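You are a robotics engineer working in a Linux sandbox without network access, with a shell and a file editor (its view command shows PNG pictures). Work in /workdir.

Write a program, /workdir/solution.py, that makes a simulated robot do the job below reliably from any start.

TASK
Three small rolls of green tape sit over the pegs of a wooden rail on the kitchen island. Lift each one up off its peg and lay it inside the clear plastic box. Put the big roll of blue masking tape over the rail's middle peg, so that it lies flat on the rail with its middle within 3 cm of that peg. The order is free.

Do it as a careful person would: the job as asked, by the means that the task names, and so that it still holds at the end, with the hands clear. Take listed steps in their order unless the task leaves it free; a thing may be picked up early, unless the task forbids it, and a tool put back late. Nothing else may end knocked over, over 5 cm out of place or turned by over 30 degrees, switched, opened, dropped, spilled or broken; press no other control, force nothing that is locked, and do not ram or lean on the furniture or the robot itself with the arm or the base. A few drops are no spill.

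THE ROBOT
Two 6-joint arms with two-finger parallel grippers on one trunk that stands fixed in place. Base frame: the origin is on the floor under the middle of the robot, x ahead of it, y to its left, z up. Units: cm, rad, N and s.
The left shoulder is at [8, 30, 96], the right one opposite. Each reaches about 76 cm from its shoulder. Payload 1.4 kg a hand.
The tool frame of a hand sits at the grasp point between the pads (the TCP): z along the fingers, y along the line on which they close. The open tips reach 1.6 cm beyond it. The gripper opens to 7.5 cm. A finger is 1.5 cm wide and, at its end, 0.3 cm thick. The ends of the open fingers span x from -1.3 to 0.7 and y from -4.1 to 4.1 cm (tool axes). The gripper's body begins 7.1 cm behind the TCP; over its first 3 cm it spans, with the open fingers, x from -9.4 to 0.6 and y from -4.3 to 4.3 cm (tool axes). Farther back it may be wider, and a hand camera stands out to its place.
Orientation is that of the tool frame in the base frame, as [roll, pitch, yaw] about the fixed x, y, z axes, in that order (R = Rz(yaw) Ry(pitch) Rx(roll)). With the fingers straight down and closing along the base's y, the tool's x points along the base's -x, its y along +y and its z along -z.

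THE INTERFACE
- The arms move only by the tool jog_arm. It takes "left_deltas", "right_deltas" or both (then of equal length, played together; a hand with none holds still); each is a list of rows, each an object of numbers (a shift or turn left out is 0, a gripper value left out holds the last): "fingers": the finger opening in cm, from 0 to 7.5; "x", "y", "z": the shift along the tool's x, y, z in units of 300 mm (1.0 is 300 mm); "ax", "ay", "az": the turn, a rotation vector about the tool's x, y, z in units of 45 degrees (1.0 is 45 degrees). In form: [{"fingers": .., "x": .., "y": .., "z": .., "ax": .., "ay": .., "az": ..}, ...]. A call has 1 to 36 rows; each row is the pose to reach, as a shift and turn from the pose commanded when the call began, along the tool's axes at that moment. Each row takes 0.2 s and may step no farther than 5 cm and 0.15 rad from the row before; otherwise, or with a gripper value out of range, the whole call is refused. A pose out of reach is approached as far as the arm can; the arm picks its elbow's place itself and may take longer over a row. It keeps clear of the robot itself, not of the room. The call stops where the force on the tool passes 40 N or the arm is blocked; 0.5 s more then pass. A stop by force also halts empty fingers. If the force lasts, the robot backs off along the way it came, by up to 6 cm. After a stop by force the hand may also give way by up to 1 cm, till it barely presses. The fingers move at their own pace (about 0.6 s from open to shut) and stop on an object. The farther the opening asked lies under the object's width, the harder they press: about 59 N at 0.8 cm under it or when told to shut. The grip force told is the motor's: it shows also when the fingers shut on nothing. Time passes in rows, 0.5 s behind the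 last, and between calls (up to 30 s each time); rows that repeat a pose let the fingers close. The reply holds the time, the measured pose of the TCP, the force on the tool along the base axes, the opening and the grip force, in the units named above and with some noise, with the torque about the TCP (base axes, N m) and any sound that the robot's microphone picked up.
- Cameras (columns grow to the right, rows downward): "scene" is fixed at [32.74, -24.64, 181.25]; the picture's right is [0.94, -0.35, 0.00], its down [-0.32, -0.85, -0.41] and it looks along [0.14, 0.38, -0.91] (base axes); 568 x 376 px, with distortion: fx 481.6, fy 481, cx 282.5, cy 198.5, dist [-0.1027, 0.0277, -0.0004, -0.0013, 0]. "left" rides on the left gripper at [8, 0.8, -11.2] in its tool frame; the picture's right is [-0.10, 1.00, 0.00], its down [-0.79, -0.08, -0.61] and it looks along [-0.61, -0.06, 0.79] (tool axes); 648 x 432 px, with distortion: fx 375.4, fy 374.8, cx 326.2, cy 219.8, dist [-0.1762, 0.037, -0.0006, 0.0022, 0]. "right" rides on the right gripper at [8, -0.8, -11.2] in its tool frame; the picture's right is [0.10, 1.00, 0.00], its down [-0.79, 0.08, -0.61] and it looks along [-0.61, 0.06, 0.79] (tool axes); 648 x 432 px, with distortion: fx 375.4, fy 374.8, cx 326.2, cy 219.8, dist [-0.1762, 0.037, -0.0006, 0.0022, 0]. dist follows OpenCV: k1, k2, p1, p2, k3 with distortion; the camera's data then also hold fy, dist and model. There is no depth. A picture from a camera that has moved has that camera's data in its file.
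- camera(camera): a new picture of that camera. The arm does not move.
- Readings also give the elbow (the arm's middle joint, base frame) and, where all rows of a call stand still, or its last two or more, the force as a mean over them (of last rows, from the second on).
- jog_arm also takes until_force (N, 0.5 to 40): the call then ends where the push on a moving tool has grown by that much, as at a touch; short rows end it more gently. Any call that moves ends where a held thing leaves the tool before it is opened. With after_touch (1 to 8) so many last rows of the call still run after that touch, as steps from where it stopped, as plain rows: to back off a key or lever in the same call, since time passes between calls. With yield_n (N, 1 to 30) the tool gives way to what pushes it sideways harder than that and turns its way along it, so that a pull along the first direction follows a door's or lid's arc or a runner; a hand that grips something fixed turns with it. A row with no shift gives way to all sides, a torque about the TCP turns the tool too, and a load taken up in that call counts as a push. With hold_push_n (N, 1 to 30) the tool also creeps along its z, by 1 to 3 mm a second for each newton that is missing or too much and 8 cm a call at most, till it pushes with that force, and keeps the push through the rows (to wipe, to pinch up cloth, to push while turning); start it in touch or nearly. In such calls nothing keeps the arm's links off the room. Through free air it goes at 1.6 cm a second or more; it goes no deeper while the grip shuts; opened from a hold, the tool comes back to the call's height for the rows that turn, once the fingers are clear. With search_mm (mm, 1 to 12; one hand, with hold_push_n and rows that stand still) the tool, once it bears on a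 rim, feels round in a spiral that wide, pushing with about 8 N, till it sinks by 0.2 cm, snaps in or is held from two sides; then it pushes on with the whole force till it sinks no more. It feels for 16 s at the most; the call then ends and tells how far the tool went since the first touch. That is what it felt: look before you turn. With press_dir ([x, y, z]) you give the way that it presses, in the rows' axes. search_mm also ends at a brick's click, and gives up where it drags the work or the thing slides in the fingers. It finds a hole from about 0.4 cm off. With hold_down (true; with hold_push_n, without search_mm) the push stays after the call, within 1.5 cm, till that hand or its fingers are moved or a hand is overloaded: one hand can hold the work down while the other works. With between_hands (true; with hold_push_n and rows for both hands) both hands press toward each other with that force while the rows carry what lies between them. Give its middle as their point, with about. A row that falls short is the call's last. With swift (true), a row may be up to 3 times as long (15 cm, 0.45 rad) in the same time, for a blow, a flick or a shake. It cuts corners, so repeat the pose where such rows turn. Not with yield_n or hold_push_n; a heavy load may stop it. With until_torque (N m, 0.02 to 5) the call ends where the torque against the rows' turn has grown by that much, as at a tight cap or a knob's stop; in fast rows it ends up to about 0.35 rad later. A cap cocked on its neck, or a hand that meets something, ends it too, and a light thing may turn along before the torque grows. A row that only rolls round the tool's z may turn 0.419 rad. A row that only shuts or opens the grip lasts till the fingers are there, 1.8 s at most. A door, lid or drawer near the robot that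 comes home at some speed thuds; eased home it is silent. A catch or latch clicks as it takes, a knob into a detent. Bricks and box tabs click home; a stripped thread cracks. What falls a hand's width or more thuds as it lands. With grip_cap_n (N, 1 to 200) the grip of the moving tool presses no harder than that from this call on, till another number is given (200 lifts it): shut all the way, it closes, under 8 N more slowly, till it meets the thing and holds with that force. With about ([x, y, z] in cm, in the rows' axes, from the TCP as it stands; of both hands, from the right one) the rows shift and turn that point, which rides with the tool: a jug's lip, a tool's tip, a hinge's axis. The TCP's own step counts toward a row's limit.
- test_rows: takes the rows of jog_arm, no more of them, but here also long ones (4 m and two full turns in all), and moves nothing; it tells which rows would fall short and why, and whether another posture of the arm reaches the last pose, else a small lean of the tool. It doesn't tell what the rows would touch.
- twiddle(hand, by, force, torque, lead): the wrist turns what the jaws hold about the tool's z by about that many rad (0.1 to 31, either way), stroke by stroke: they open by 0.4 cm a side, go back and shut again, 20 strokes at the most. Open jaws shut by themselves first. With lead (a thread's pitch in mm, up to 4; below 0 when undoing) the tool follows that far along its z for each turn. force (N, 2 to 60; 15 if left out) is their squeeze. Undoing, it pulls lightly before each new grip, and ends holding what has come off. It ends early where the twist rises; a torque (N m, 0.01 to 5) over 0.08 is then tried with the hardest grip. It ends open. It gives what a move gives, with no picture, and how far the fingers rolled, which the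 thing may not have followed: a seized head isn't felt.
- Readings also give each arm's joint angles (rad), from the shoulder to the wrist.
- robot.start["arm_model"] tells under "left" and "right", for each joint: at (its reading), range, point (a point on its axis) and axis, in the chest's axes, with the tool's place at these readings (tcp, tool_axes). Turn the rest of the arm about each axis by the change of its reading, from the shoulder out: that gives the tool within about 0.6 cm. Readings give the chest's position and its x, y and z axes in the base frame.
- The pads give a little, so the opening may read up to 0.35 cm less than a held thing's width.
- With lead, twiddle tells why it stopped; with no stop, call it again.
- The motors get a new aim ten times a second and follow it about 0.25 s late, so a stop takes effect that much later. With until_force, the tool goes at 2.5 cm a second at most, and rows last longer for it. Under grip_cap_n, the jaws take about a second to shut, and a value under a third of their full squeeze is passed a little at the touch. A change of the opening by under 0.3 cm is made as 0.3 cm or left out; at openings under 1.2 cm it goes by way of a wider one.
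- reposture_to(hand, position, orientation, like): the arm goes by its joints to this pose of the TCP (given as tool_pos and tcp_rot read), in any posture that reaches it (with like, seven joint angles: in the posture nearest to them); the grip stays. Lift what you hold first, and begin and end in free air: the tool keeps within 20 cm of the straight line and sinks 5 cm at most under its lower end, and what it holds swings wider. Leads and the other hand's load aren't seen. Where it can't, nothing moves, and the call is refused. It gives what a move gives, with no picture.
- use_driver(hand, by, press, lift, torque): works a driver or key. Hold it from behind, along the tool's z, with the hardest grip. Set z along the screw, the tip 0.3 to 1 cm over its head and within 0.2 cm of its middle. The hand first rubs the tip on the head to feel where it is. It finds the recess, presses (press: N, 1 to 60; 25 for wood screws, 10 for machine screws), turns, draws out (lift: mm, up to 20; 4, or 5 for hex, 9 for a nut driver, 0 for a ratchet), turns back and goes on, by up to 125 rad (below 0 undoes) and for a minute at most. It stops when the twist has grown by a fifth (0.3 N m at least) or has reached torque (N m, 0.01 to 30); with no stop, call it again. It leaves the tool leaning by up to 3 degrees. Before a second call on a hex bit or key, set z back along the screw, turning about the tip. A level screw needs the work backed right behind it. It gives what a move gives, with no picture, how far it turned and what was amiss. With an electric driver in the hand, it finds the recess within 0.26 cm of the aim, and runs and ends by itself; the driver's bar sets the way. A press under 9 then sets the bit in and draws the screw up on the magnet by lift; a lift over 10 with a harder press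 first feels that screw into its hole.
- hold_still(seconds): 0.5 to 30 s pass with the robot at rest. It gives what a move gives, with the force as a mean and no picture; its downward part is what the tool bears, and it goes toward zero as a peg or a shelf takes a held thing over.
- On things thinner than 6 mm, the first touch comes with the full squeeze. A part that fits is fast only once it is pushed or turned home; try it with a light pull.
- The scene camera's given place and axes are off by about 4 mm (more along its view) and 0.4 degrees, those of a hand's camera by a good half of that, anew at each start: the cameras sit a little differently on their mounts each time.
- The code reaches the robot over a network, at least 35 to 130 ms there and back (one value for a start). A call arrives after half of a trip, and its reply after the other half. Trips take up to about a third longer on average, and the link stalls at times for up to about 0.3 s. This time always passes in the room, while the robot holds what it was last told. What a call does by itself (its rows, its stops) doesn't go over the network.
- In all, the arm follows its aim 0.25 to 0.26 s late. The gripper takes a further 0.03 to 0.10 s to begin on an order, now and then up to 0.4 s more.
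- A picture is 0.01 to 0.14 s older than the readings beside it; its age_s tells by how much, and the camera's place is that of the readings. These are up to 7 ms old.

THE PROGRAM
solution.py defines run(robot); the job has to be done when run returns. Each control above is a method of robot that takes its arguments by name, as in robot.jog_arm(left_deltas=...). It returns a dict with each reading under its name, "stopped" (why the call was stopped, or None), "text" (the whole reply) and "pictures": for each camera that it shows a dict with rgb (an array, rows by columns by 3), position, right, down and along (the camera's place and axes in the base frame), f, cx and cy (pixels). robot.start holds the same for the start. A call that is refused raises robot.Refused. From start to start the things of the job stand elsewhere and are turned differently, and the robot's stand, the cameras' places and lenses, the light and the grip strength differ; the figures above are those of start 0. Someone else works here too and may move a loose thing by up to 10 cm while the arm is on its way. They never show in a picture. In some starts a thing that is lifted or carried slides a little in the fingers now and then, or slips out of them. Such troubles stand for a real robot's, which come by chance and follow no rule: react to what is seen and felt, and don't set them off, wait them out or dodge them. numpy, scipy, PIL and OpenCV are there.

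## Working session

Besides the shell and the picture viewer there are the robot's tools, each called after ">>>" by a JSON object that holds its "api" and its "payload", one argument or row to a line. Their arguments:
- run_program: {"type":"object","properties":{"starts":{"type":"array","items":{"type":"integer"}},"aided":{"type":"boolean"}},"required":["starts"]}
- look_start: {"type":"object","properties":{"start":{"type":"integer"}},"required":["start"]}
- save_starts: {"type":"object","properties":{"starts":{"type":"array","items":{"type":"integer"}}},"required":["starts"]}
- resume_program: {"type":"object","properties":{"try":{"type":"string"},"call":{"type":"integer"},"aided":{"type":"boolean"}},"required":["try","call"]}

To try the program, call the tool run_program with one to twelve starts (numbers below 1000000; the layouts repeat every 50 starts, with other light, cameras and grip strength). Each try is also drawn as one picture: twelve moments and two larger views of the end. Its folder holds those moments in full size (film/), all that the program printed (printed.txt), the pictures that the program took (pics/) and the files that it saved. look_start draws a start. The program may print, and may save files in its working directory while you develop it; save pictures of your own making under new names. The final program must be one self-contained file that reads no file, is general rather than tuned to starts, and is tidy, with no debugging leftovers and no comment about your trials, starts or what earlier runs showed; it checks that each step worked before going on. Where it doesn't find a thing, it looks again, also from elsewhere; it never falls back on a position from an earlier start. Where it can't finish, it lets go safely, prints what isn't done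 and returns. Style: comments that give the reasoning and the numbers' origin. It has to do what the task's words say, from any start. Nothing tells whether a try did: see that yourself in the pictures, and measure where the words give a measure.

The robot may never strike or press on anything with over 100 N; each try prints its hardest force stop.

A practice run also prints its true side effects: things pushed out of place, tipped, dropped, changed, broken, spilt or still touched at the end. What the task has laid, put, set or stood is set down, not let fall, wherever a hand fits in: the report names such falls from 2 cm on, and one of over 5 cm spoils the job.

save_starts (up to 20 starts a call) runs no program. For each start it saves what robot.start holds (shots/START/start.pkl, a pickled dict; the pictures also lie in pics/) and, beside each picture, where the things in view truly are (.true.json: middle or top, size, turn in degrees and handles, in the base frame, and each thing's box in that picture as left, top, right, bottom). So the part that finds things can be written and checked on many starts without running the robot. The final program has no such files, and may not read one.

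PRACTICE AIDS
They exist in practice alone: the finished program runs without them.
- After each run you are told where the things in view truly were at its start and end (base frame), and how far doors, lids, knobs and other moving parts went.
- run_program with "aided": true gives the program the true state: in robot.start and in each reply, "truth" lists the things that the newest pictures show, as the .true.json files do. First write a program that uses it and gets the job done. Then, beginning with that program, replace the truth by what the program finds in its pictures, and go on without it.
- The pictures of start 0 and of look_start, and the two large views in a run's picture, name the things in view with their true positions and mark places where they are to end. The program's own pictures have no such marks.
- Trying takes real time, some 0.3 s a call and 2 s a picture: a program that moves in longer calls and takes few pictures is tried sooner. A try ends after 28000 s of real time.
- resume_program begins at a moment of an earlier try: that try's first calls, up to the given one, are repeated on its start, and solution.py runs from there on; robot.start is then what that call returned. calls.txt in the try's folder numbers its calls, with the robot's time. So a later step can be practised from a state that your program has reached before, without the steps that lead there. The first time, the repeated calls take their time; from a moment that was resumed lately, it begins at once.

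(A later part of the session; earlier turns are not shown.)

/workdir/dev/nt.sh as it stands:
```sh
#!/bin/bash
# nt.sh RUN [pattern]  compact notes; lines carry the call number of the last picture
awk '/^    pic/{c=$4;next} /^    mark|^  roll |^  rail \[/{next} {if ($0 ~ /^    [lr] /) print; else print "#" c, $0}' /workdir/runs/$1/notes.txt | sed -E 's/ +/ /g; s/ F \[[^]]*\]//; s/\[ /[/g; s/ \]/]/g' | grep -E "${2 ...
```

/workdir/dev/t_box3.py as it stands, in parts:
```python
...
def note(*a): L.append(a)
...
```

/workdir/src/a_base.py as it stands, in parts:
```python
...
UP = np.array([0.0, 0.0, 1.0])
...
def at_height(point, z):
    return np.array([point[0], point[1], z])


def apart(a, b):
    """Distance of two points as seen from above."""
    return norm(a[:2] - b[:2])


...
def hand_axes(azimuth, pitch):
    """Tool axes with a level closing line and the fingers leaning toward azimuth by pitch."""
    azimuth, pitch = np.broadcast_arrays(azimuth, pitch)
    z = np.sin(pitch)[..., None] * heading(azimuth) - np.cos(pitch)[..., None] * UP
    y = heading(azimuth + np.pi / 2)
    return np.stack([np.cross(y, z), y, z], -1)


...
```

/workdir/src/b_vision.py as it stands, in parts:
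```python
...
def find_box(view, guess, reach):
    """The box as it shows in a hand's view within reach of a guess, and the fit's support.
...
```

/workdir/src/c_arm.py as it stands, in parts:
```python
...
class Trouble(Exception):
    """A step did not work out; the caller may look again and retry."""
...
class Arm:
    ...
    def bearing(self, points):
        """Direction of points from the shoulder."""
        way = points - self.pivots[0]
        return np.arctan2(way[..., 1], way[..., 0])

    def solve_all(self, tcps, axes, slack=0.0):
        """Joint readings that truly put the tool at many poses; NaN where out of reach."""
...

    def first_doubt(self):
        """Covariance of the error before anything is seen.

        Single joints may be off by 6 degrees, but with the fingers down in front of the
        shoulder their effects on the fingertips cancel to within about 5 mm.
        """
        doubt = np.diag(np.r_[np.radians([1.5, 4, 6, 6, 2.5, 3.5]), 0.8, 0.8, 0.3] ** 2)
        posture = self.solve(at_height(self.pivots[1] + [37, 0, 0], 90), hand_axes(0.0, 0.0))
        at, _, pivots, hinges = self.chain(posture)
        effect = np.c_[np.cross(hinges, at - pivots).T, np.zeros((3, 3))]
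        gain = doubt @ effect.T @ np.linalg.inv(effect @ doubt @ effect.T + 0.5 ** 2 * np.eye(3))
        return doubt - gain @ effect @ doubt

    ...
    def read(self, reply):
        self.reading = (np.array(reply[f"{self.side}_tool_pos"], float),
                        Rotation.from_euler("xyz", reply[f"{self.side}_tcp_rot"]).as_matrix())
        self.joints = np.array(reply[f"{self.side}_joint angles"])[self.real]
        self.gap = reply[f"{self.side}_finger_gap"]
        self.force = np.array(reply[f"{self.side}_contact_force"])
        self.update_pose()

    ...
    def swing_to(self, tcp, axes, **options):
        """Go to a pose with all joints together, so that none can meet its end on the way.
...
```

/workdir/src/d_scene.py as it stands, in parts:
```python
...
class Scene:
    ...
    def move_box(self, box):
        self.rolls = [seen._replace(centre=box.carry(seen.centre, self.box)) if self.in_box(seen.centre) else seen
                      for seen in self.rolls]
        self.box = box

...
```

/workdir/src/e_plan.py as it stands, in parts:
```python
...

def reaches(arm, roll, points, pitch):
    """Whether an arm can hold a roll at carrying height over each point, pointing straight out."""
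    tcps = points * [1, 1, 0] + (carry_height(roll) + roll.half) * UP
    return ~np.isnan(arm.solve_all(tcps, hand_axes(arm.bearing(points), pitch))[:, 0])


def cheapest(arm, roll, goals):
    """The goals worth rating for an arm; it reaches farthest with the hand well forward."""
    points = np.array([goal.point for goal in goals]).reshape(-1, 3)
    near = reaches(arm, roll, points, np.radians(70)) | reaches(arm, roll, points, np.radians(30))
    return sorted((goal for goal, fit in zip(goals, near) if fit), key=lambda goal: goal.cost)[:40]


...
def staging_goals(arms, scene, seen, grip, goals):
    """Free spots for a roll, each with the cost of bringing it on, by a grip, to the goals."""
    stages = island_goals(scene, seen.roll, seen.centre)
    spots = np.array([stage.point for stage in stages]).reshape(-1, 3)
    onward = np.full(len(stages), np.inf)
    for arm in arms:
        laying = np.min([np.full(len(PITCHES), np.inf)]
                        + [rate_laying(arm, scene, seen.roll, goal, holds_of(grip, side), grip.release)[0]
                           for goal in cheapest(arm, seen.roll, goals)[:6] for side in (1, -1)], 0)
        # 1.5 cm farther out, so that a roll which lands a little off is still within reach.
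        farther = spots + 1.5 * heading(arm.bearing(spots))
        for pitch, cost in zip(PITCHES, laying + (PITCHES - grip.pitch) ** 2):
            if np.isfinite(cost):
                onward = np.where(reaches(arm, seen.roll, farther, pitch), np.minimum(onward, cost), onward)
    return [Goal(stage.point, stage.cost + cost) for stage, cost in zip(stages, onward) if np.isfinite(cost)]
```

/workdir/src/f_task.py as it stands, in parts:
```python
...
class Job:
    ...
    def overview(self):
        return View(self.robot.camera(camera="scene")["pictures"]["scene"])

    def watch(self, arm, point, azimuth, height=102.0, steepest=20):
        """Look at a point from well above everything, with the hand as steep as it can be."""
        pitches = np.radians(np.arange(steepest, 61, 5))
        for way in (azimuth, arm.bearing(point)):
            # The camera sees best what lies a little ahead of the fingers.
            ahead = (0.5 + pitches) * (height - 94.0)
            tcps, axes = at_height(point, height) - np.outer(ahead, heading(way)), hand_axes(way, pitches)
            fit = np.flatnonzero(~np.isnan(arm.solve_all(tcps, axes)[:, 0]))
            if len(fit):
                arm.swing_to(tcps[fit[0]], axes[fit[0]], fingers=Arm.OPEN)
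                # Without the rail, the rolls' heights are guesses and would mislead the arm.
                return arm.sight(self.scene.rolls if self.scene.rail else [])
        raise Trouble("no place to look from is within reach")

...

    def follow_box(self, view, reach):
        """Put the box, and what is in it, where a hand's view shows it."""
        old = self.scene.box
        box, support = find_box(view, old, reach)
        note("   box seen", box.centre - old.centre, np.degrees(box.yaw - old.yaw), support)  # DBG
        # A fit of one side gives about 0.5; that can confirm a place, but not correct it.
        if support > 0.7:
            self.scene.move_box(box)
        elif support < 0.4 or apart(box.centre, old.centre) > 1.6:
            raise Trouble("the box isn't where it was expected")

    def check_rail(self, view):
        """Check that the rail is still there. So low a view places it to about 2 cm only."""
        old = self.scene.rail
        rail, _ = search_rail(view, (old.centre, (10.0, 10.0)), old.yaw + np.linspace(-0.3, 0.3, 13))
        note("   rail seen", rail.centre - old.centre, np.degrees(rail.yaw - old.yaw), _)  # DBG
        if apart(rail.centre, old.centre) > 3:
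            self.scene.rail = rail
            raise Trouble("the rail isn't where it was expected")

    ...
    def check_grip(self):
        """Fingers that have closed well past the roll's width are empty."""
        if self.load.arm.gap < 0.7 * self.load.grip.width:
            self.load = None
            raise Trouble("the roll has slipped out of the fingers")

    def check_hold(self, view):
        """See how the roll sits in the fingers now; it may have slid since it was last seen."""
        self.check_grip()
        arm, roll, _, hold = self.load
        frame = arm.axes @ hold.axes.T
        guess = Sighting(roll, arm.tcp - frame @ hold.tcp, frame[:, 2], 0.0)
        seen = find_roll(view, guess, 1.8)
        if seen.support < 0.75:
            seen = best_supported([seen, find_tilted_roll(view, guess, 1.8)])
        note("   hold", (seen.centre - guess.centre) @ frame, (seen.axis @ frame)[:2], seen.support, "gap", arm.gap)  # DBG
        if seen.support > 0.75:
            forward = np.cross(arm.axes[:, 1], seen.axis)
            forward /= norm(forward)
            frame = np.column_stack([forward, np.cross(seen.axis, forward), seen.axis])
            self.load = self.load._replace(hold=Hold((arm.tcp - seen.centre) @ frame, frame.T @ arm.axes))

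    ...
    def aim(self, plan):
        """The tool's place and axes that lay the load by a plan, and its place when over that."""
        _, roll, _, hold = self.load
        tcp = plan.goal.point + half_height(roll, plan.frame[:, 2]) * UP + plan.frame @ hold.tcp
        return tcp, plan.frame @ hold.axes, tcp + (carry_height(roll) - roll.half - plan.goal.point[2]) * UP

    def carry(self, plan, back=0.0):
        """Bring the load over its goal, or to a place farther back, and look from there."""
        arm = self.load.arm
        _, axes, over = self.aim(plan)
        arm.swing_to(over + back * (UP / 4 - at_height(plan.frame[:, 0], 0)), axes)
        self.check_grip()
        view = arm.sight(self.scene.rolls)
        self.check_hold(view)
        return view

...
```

```bash
cd /workdir; dev/nt.sh 017_start39 'TRUTH|TAKE|LAY|TROUBLE|box seen|hold|miss|MISSING|SHORT|!!' | cut -c1-230
```

```text
#5 TRUTH insu [62.0, 9.9, 93.5] y-90 t0 | insu [62.0, -6.1, 93.5] y-90 t0 | insu [62.0, 1.9, 93.5] y-90 t0 | mask [45.8, 1.5, 90.6] y-137 t0 | dowe [62.0, 1.9, 90.7] y-90 t0 | food [47.7, -18.0, 91.8] y145 t0 |
#7 TAKE left green roll [62.23 10.79 93.55] cost 1.79 hold [-0.64 0. 1.04] pitch 45.00 az -38.86 goal [52. 12. 88.85]
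#11 grasp miss [0.06 -0.05 0.12]
#18 hold [0.09 -0.03 -0.05] [0. -0.] 0.95 gap 6.02
#18 LAY [52. 12. 88.85] cost 1.65 tilt 0.00 az -21.37
#20 hold [0.07 0. -0.] [-0. 0.] 0.88 gap 6.02
#20 lay miss [0.73 -0.21 -0.11] lag [0.54 -0.27 1.62]
#38 TRUTH insu [52.2, 10.5, 89.7] y-72 t0 | insu [62.0, -6.1, 93.5] y-90 t0 | insu [62.0, 1.9, 93.5] y-90 t0 | mask [45.8, 1.5, 90.6] y-137 t0 | dowe [62.0, 1.9, 90.7] y-90 t0 | food [47.7, -18.0, 91.8] y145 t0 |
#40 TAKE right green roll [52.45 11.52 89.8] cost 2.25 hold [-0.68 2.3 1.] pitch 50.00 az 31.79 goal [50.54 -18.97 89.2]
#44 grasp miss [-0.13 -0.05 -0.02]
#50 hold [-0.09 0.07 0.05] [-0.05 -0.01] 0.98 gap 1.63
#50 LAY [50.54 -18.97 89.2] cost 0.79 tilt 10.00 az 24.06
#52 hold [0.16 -0.04 -0.06] [-0.05 0.] 0.99 gap 1.60
#52 box seen [-0.36 -0.03 -0.15] -1.15 0.94
#52 LAY [50.14 -19.06 89.2] cost 0.49 tilt 10.00 az 24.07
#54 hold [-0.04 0.02 0.01] [0. 0.] 1.00 gap 1.60
#54 box seen [-0.08 0.01 0.16] -0.19 0.84
#54 lay miss [0.42 -0.18 -0.02] lag [0.61 0.15 1.78]
#73 TRUTH insu [51.2, -19.8, 90.1] y-79 t0 | insu [62.0, -6.1, 93.5] y-90 t0 | insu [62.0, 1.9, 93.5] y-90 t0 | mask [45.8, 1.5, 90.6] y-137 t0 | dowe [62.0, 1.9, 90.7] y-90 t0 | food [47.9, -17.9, 91.8] y146 t0 |
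#75 TAKE left green roll [62.18 2.8 93.55] cost 2.85 hold [-0.69 0. 0.98] pitch 50.00 az -35.84 goal [50. 12. 88.85]
#79 grasp miss [0.06 -0.05 -0.25]
#83 hold [0.28 -0.06 0.1] [0.04 -0.01] 0.67 gap 6.08
#83 LAY [50. 12. 88.85] cost 2.64 tilt 0.00 az -42.25
#85 hold [-0.05 0.03 0.33] [-0.02 -0.] 0.76 gap 6.08
#85 lay miss [0.63 -0.02 -0.13] lag [0.41 -0.27 1.74]
#104 TRUTH insu [51.2, -19.8, 90.1] y-79 t0 | insu [62.0, -6.1, 93.5] y-90 t0 | insu [50.4, 10.8, 89.7] y-95 t0 | mask [45.8, 1.5, 90.6] y-137 t0 | dowe [62.0, 1.9, 90.7] y-90 t0 | food [47.9, -17.9, 91.8] y146 t0 |
#106 TAKE right green roll [50.6 11.79 89.8] cost 3.00 hold [-0.68 2.3 1.] pitch 50.00 az 33.14 goal [45. -14.81 89.2]
#113 grasp miss [-0.1 -0.04 0.03]
#120 hold [-0.07 0.04 -0.03] [-0.01 -0.] 0.95 gap 1.66
#120 LAY [45. -14.81 89.2] cost 2.49 tilt 20.00 az 73.02
#120 TROUBLE a pose is out of reach
#121 LAY [66. -22. 88.85] cost 2.21 tilt 0.00 az 37.59
#123 hold [0.01 -0.01 0.02] [-0.01 -0.01] 0.89 gap 1.66
#123 lay miss [0.15 0.05 -0.09] lag [0.18 0.04 1.75]
#136 !! right hand out of reach, approached as far as the arm can: row 8 (row 8: the arm can't take that pose from this posture; short by 0.6 cm and 0.0 rad)
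 r 10 at [64.86 -20.38 98.39] lag [-0.1 -0.17 -0.69] gap 2.62 SHORT
#141 TRUTH insu [51.2, -19.8, 90.1] y-79 t0 | insu [62.0, -6.1, 93.5] y-90 t0 | insu [66.3, -22.9, 89.7] y-95 t0 | mask [45.8, 1.5, 90.6] y-137 t0 | dowe [62.0, 1.9, 90.7] y-90 t0 | food [47.9, -17.9, 91.8] y146 t0 |
#143 TAKE right green roll [66.25 -21.92 89.8] cost 2.16 hold [-0.68 -2.3 1.] pitch 50.00 az 17.64 goal [45.02 -14.82 89.2]
#149 grasp miss [0.63 -0.2 0.17]
#159 hold [0.05 -0.16 -0.43] [0.01 -0.01] 1.00 gap 1.70
#159 LAY [45.02 -14.82 89.2] cost 1.25 tilt 10.00 az 61.69
#161 hold [-0.1 0.09 0.02] [-0.01 -0.] 0.92 gap 1.70
#161 box seen [1.51 0.39 1.05] -0.08 0.39
#161 TROUBLE the box isn't where it was expected
#162 LAY [58. -26. 88.85] cost 1.87 tilt 10.00 az 4.40
#164 hold [0.53 0.03 -0.02] [-0.23 0.01] 0.99 gap 1.47
#164 !! right hand out of reach, approached as far as the arm can: row 3 (row 3: the arm can't take that pose from this posture; short by 0.2 cm and 0.052 rad)
 r 4 at [57.76 -28.43 99.4] lag [-0.62 0.09 -1.36] gap 1.47 SHORT
#164 lay miss [0.48 -0.13 0.29] lag [0.97 -0.13 2.03]
#173 !! right hand out of reach, approached as far as the arm can: row 3 (row 3: the arm can't take that pose from this posture; short by 0.6 cm and 0.0 rad)
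 r 9 at [58.25 -28.38 93.85] lag [-0.47 -0.14 -5.15] gap 2.66 SHORT
#178 TRUTH insu [51.2, -19.7, 90.1] y-80 t0 | insu [62.0, -6.1, 93.5] y-90 t0 | insu [59.1, -26.4, 89.7] y-118 t0 | mask [45.8, 1.5, 90.6] y-137 t0 | dowe [62.0, 1.9, 90.7] y-90 t0 | food [48.0, -17.8, 91.8] y146 t0 |
#180 TAKE right green roll [62.11 -5.2 93.55] cost 2.13 hold [-0.74 0. 0.92] pitch 55.00 az 3.85 goal [48. -42. 88.85]
#184 grasp miss [-0.05 0.06 0.05]
#189 hold [0.21 -0.09 0.33] [0.01 0.] 1.00 gap 6.08
#189 LAY [48. -42. 88.85] cost 1.89 tilt 10.00 az -15.95
#191 hold [-0.04 0.02 0.] [0. -0.] 1.00 gap 6.08
#191 lay miss [0.45 -0.13 -0.09] lag [0.79 -0.47 1.47]
#207 TRUTH insu [51.2, -19.7, 90.1] y-80 t0 | insu [48.1, -42.5, 89.7] y-111 t0 | insu [59.1, -26.4, 89.7] y-118 t0 | mask [45.8, 1.5, 90.6] y-137 t0 | dowe [62.0, 1.9, 90.7] y-90 t0 | food [48.0, -17.8, 91.8] y146 t0 |
#209 TAKE right green roll [48. -41.3 89.8] cost 0.13 hold [-0.56 -2.3 1.33] pitch 20.00 az -15.06 goal [45.11 -14.72 89.2]
#213 grasp miss [-0.24 -0.02 0.1]
#220 hold [0.01 -0.03 -0.15] [0.01 -0.01] 0.96 gap 1.47
#220 LAY [45.11 -14.72 89.2] cost 0.11 tilt 0.00 az 51.35
#222 hold [0.03 -0.04 0.05] [-0. -0.01] 1.00 gap 1.47
#222 box seen [-0.08 0.03 0.06] 0.44 0.95
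#222 LAY [45.01 -14.7 89.2] cost 0.09 tilt 0.00 az 51.41
#224 hold [-0.01 0.04 -0.01] [-0. -0.] 0.95 gap 1.47
#224 box seen [0.1 0.01 -0.04] -0.09 0.93
#224 lay miss [0.21 -0.06 0.11] lag [0.12 0.02 1.79]
#240 TRUTH insu [51.3, -19.7, 90.1] y-80 t0 | insu [45.1, -15.7, 90.1] y-43 t0 | insu [59.1, -26.4, 89.7] y-118 t0 | mask [45.8, 1.5, 90.6] y-137 t0 | dowe [62.0, 1.9, 90.7] y-90 t0 | food [48.0, -17.8, 91.8] y146 t0 |
#242 TAKE right green roll [59.02 -25.32 89.8] cost 0.32 hold [-0.64 -2.3 1.17] pitch 35.00 az 15.04 goal [48.22 -16.63 91.1]
#250 grasp miss [-0.27 0.04 -0.02]
#256 hold [-0. -0.07 -0.61] [0.02 -0.01] 0.99 gap 1.44
#256 LAY [48.22 -16.63 91.1] cost 0.06 tilt 0.00 az 47.58
#258 hold [0.12 -0.16 0.46] [-0.01 0.] 0.91 gap 1.44
#258 box seen [0.1 -0.03 0.07] 1.06 0.88
#258 LAY [48.32 -16.66 91.17] cost 0.10 tilt 0.00 az 57.50
#260 hold [-0.05 0.15 -0.23] [0.01 -0.] 1.00 gap 1.44
#260 box seen [0.07 0.11 -0.18] 0.64 0.96
#260 lay miss [0.23 0.08 0.03] lag [0.12 0.11 1.92]
#277 TRUTH insu [51.3, -19.7, 90.1] y-80 t0 | insu [45.1, -15.7, 90.1] y-43 t0 | insu [48.6, -17.6, 92.0] y-79 t0 | mask [45.8, 1.5, 90.6] y-137 t0 | dowe [62.0, 1.9, 90.7] y-90 t0 | food [48.0, -17.8, 91.8] y146 t0 |
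#279 TAKE left blue roll [45.97 2.49 90.65] cost 0.33 hold [-0.11 -4.15 1.04] pitch 50.00 az -34.54 goal [61.8 3. 92.6]
#283 grasp miss [0.22 -0.04 -0.01]
#289 hold [0.52 -0.22 -0.07] [-0.04 -0.02] 0.82 gap 1.09
#289 LAY [61.8 3. 92.6] cost 0.07 tilt 0.00 az -35.82
#291 hold [-0.2 -0.17 0.02] [-0.04 0.02] 0.84 gap 1.02
#291 lay miss [0.29 -0.01 0.17] lag [-0.05 0.04 1.71]
#304 TRUTH insu [51.3, -19.7, 90.1] y-80 t0 | insu [45.1, -15.7, 90.1] y-43 t0 | insu [48.6, -17.6, 92.0] y-79 t0 | mask [62.1, 1.9, 94.4] y-143 t0 | dowe [62.0, 1.9, 90.7] y-90 t0 | food [48.0, -17.8, 91.8] y146 t0 |
```

```bash
cd /workdir; cat dev/pics.py; python3 dev/pics.py 3 520 017_start39 120 161 162 164 222 224
```

```text
# pics.py RUN cols width call...   montage of the pictures taken at these calls
import sys,re,glob; sys.path.insert(0,'/workdir/dev'); from mont import mont
def files(run):
    calls=[int(m) for m in re.findall(r'pic \w+ call (\d+)',open(f'/workdir/runs/{run}/notes.txt').read())]
    return dict(zip(calls,[f for f in sorted(glob.glob(f'/workdir/runs/{run}/pics/*.png')) if not f.split('/')[-1].startswith('000')]))
if __name__=='__main__':
    fs=[]
    for a in sys.argv[3:]:
        if 'start' in a: F=files(a)
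        else: fs.append(F[int(a)])
    w=int(sys.argv[2]); mont(fs,'/workdir/out/m.png',int(sys.argv[1]),w,w*2//3)
```

View /workdir/out/m.png

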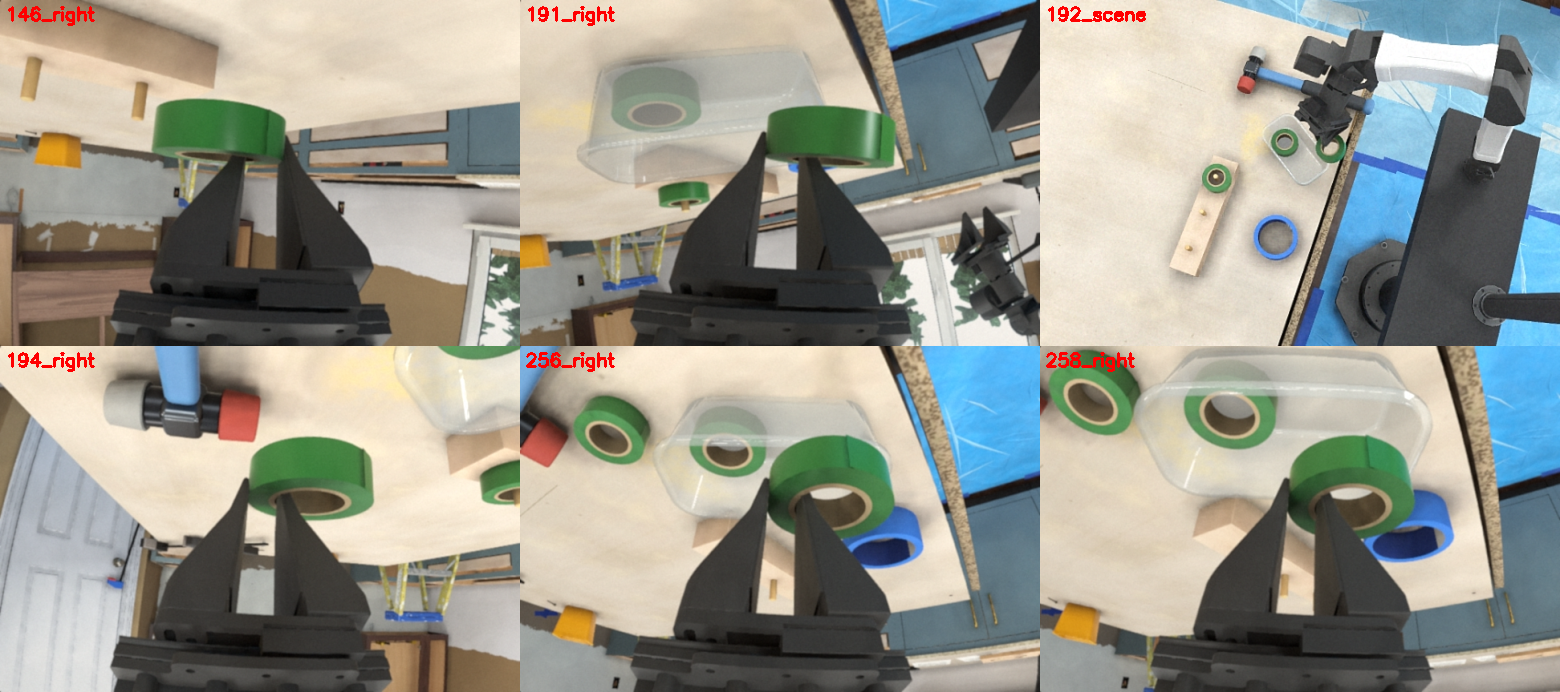

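```bash
cd /workdir; cp -r src /tmp/src_017; python3 - <<'E'
import re
p='src/f_task.py'; s=open(p).read()
old=s[s.index('    def follow_box'):s.index('    def check_rail')]
new='''    def follow_box(self, view, reach):
        """Put the box, and what is in it, where a hand's view shows it."""
        old = self.scene.box
        box, support = find_box(view, old, reach)
        note("   box seen", box.centre - old.centre, np.degrees(box.yaw - old.yaw), support)  # DBG
        # A fit of one side gives about 0.5; that can confirm a place, but not correct it.
        if support > 0.7:
            self.scene.move_box(box)
        elif support < 0.4 or apart(box.centre, old.centre) > 1.6:
            # From low down the box shows badly; the scene camera may see that it is still there.
            box, support = find_box(self.overview(), old, 1.0)
            note("   box from above", box.centre - old.centre, support)  # DBG
            if support < 0.6 or apart(box.centre, old.centre) > 1.0:
                raise Trouble("the box isn't where it was expected")

'''
s=s.replace(old,new)
old=s[s.index('    def carry(self'):s.index('        self.check_grip()\n        view = arm.sight')]
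new='''    def carry(self, plan, back=0.0):
        """Bring the load over its goal, or up to so much farther back, and look from there."""
        arm = self.load.arm
        _, axes, over = self.aim(plan)
        spots = over + np.outer([back, back / 2], UP / 4 - at_height(plan.frame[:, 0], 0))
        arm.swing_to(next(iter(spots[arm.reaches(spots, axes)]), over), axes)
'''
s=s.replace(old,new)
s=s.replace('fit = np.flatnonzero(~np.isnan(arm.solve_all(tcps, axes)[:, 0]))','fit = np.flatnonzero(arm.reaches(tcps, axes))')
open(p,'w').write(s)
p='src/c_arm.py'; s=open(p).read()
s=s.replace('''    def first_doubt(self):''','''    def reaches(self, tcps, axes):
        """Whether the tool can be put at each of many places, with one or as many turns."""
        return ~np.isnan(self.solve_all(tcps, np.broadcast_to(axes, (len(tcps), 3, 3)))[:, 0])

    def first_doubt(self):''')
open(p,'w').write(s)
p='src/e_plan.py'; s=open(p).read()
s=s.replace('''def reaches(arm, roll, points, pitch):''','''def can_carry(arm, roll, points, pitch):''')
s=s.replace('return ~np.isnan(arm.solve_all(tcps, hand_axes(arm.bearing(points), pitch))[:, 0])','return arm.reaches(tcps, hand_axes(arm.bearing(points), pitch))')
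s=s.replace('near = reaches(arm, roll, points, np.radians(70)) | reaches(arm, roll, points, np.radians(30))','near = np.any([can_carry(arm, roll, points, pitch) for pitch in np.radians([30, 70])], 0)')
s=s.replace('np.where(reaches(arm, seen.roll, farther, pitch)','np.where(can_carry(arm, seen.roll, farther, pitch)')
open(p,'w').write(s)
E
grep -n "reaches(" src/*.py | cut -c1-140; awk 'length>100 && !/# DBG$/ {print FILENAME":"FNR": "$0}' src/*.py; python3 -m pyflakes --version; python3 -m pycodestyle --version; python3 -m black --version
```

```text
src/c_arm.py:97:    def reaches(self, tcps, axes):
src/e_plan.py:118:    return arm.reaches(tcps, hand_axes(arm.bearing(points), pitch))
src/f_task.py:44:            fit = np.flatnonzero(arm.reaches(tcps, axes))
src/f_task.py:199:        arm.swing_to(next(iter(spots[arm.reaches(spots, axes)]), over), axes)
src/b_vision.py:150:             state = least_squares(lambda s: np.r_[weight * misfit(s), s[:2] / 3, s[2] / height_doubt,
src/c_arm.py:31:         self.hinges = np.array([np.divide(model["axis"][i], norm(model["axis"][i])) for i in self.real])
src/c_arm.py:55:             rotation = rotation @ (np.eye(3) + np.sin(angle) * spin + (1 - np.cos(angle)) * (spin @ spin))
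src/c_arm.py:78:             miss = np.c_[tcps[busy] - self.error[6:] - at, 20 * turn_of(axes[busy] @ rotation.swapaxes(1, 2))]
src/c_arm.py:81:             step = np.linalg.solve(effect @ effect.swapaxes(1, 2) + 0.3 * np.eye(6), effect @ miss[..., None])
src/c_arm.py:174:                 points, tangents = roll_outline(mark.roll, mark.centre, mark.axis, view.position, 16)
src/c_arm.py:181:             mean, spread = (trials[order[0]] + trials[order].mean(0)) / 2, 1.5 * np.cov(trials[order].T)
src/c_arm.py:183:         return [mark._replace(centre=view.position + (mark.centre - eye) @ rotation, axis=mark.axis @ rotation)
src/c_arm.py:193:         # Outlines give a roll's place to 1.5 mm and its tilt to 0.01 rad at 24 cm, less farther off.
src/c_arm.py:203:             fit = least_squares(lambda change: np.r_[(weight * misfit(change)).ravel(), change], np.zeros(9),
src/c_arm.py:321:             share += 0.6 * (3 * share ** 2 - 2 * share ** 3 - share)            # gentle at both ends
src/d_scene.py:9:         return np.hypot(np.maximum(beside, 0), np.maximum(above, 0)) + np.minimum(np.maximum(beside, above), 0)
src/d_scene.py:56:         off = colour - np.median(colour[np.linalg.norm(self.grid - self.rail.centre, axis=2) < 20], 0)
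src/d_scene.py:60:         outline = max(cv2.findContours(bare, cv2.RETR_EXTERNAL, cv2.CHAIN_APPROX_SIMPLE)[0], key=cv2.contourArea)
src/d_scene.py:70:         """Move a sighting along its line of sight till it lies on the rail, the box or the island."""
src/d_scene.py:71:         on_rail, in_box, on_island = (self.view.behind(seen.centre, z + half_height(seen.roll, seen.axis))
src/d_scene.py:73:         centre = on_rail if self.over_rail(on_rail) else in_box if self.in_box(in_box) else on_island
src/d_scene.py:109:         self.rolls = [seen._replace(centre=box.carry(seen.centre, self.box)) if self.in_box(seen.centre) else seen
src/d_scene.py:116:         return [seen for seen in self.rolls if seen.roll is roll and self.in_box(seen.centre) == boxed]
src/d_scene.py:122:         return self.box is not None and rounded_distance(self.box.local(point), BOX_HALF, BOX_CORNER) < -1.5
src/d_scene.py:126:         blocks += [post(self.rail.centre + k * PEG_PITCH * heading(self.rail.yaw), 0.45, PEG_TOP) for k in (-1, 0, 1)]
src/d_scene.py:127:         blocks += [post(seen.centre, seen.roll.radius, seen.centre[2] + half_height(seen.roll, seen.axis))
src/e_plan.py:15: LEANS = np.radians([-20, -10, 0, 10, 20])           # of hand and roll together, away from the shoulder
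src/e_plan.py:65:     fingers, bulk = (tcps[:, None] + points @ axes.swapaxes(1, 2) for points in (finger_points(gap), BULK[:, :3]))
src/e_plan.py:71:         in_the_way = block.top > centre[2] - roll.half + 0.5 and apart(block.place.centre, centre) > 1.8
src/e_plan.py:94:     cost = rate(arm, scene, roll, centres[len(centres) // 2], tcps, frames[:, :, None] @ holds.axes, gap)
src/e_plan.py:97:     cost = (cost + 0.2 * SWINGS[:, None] ** 2 + 1.2 * drop[:, None, None] ** 2).reshape(-1, len(holds.tcp))
src/e_plan.py:149:     return min(rate_taking(arm, scene, seen, holds_of(grip, 1), grip.opening)[0].min() for arm in arms)
src/e_plan.py:157:             cost, frames = rate_laying(arm, scene, roll, goal, Hold(hold.tcp[None], hold.axes[None]), gap)
src/e_plan.py:166:     ends = [at_height(scene.box.centre, BOX_FLOOR) + way * 3.5 * heading(scene.box.yaw) for way in (1, -1)]
src/e_plan.py:167:     free = [end for end in ends if all(apart(end, centre) > 2 * GREEN.radius - 0.4 for centre in inside)]
src/e_plan.py:173:     return [Goal(point + drop * UP, cost + 2 * drop ** 2) for point, cost in places for drop in (0, 1, 2, 3)]
src/e_plan.py:185:     return [Goal(spot, total) for spot, total, fit in zip(spots, cost, (room > 1.5) & (edge > 1.5)) if fit]
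src/e_plan.py:195:                         + [rate_laying(arm, scene, seen.roll, goal, holds_of(grip, side), grip.release)[0]
src/e_plan.py:201:                 onward = np.where(can_carry(arm, seen.roll, farther, pitch), np.minimum(onward, cost), onward)
src/e_plan.py:202:     return [Goal(stage.point, stage.cost + cost) for stage, cost in zip(stages, onward) if np.isfinite(cost)]
src/f_task.py:43:             tcps, axes = at_height(point, height) - np.outer(ahead, heading(way)), hand_axes(way, pitches)
src/f_task.py:55:         greens = len(scene.rolls_of(GREEN, False)) + max(len(scene.rolls_of(GREEN, True)), self.laid)
src/f_task.py:74:                     self.scene.complete(Scene(self.watch(arm, point, arm.bearing(point), 114.0, 5), 1.0))
src/f_task.py:109:         rail, _ = search_rail(view, (old.centre, (10.0, 10.0)), old.yaw + np.linspace(-0.3, 0.3, 13))
src/f_task.py:130:         arm.swing_to(seen.centre + offset + lift, axes, fingers=grip.opening, grip_cap_n=self.SQUEEZE)
src/f_task.py:176:             self.load = self.load._replace(hold=Hold((arm.tcp - seen.centre) @ frame, frame.T @ arm.axes))
src/f_task.py:192:         return tcp, plan.frame @ hold.axes, tcp + (carry_height(roll) - roll.half - plan.goal.point[2]) * UP
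src/f_task.py:240:         self.set_down(plan._replace(goal=Goal(self.scene.box.carry(plan.goal.point, old), 0.0)), 2.2)
src/f_task.py:291:                 yield seen, BLUE_WALL, staging_goals(arms, scene, seen, BLUE_WALL, goals), self.lay_on_island
python3.13: No module named pyflakes
python3.13: No module named pycodestyle
python3.13: No module named black
```

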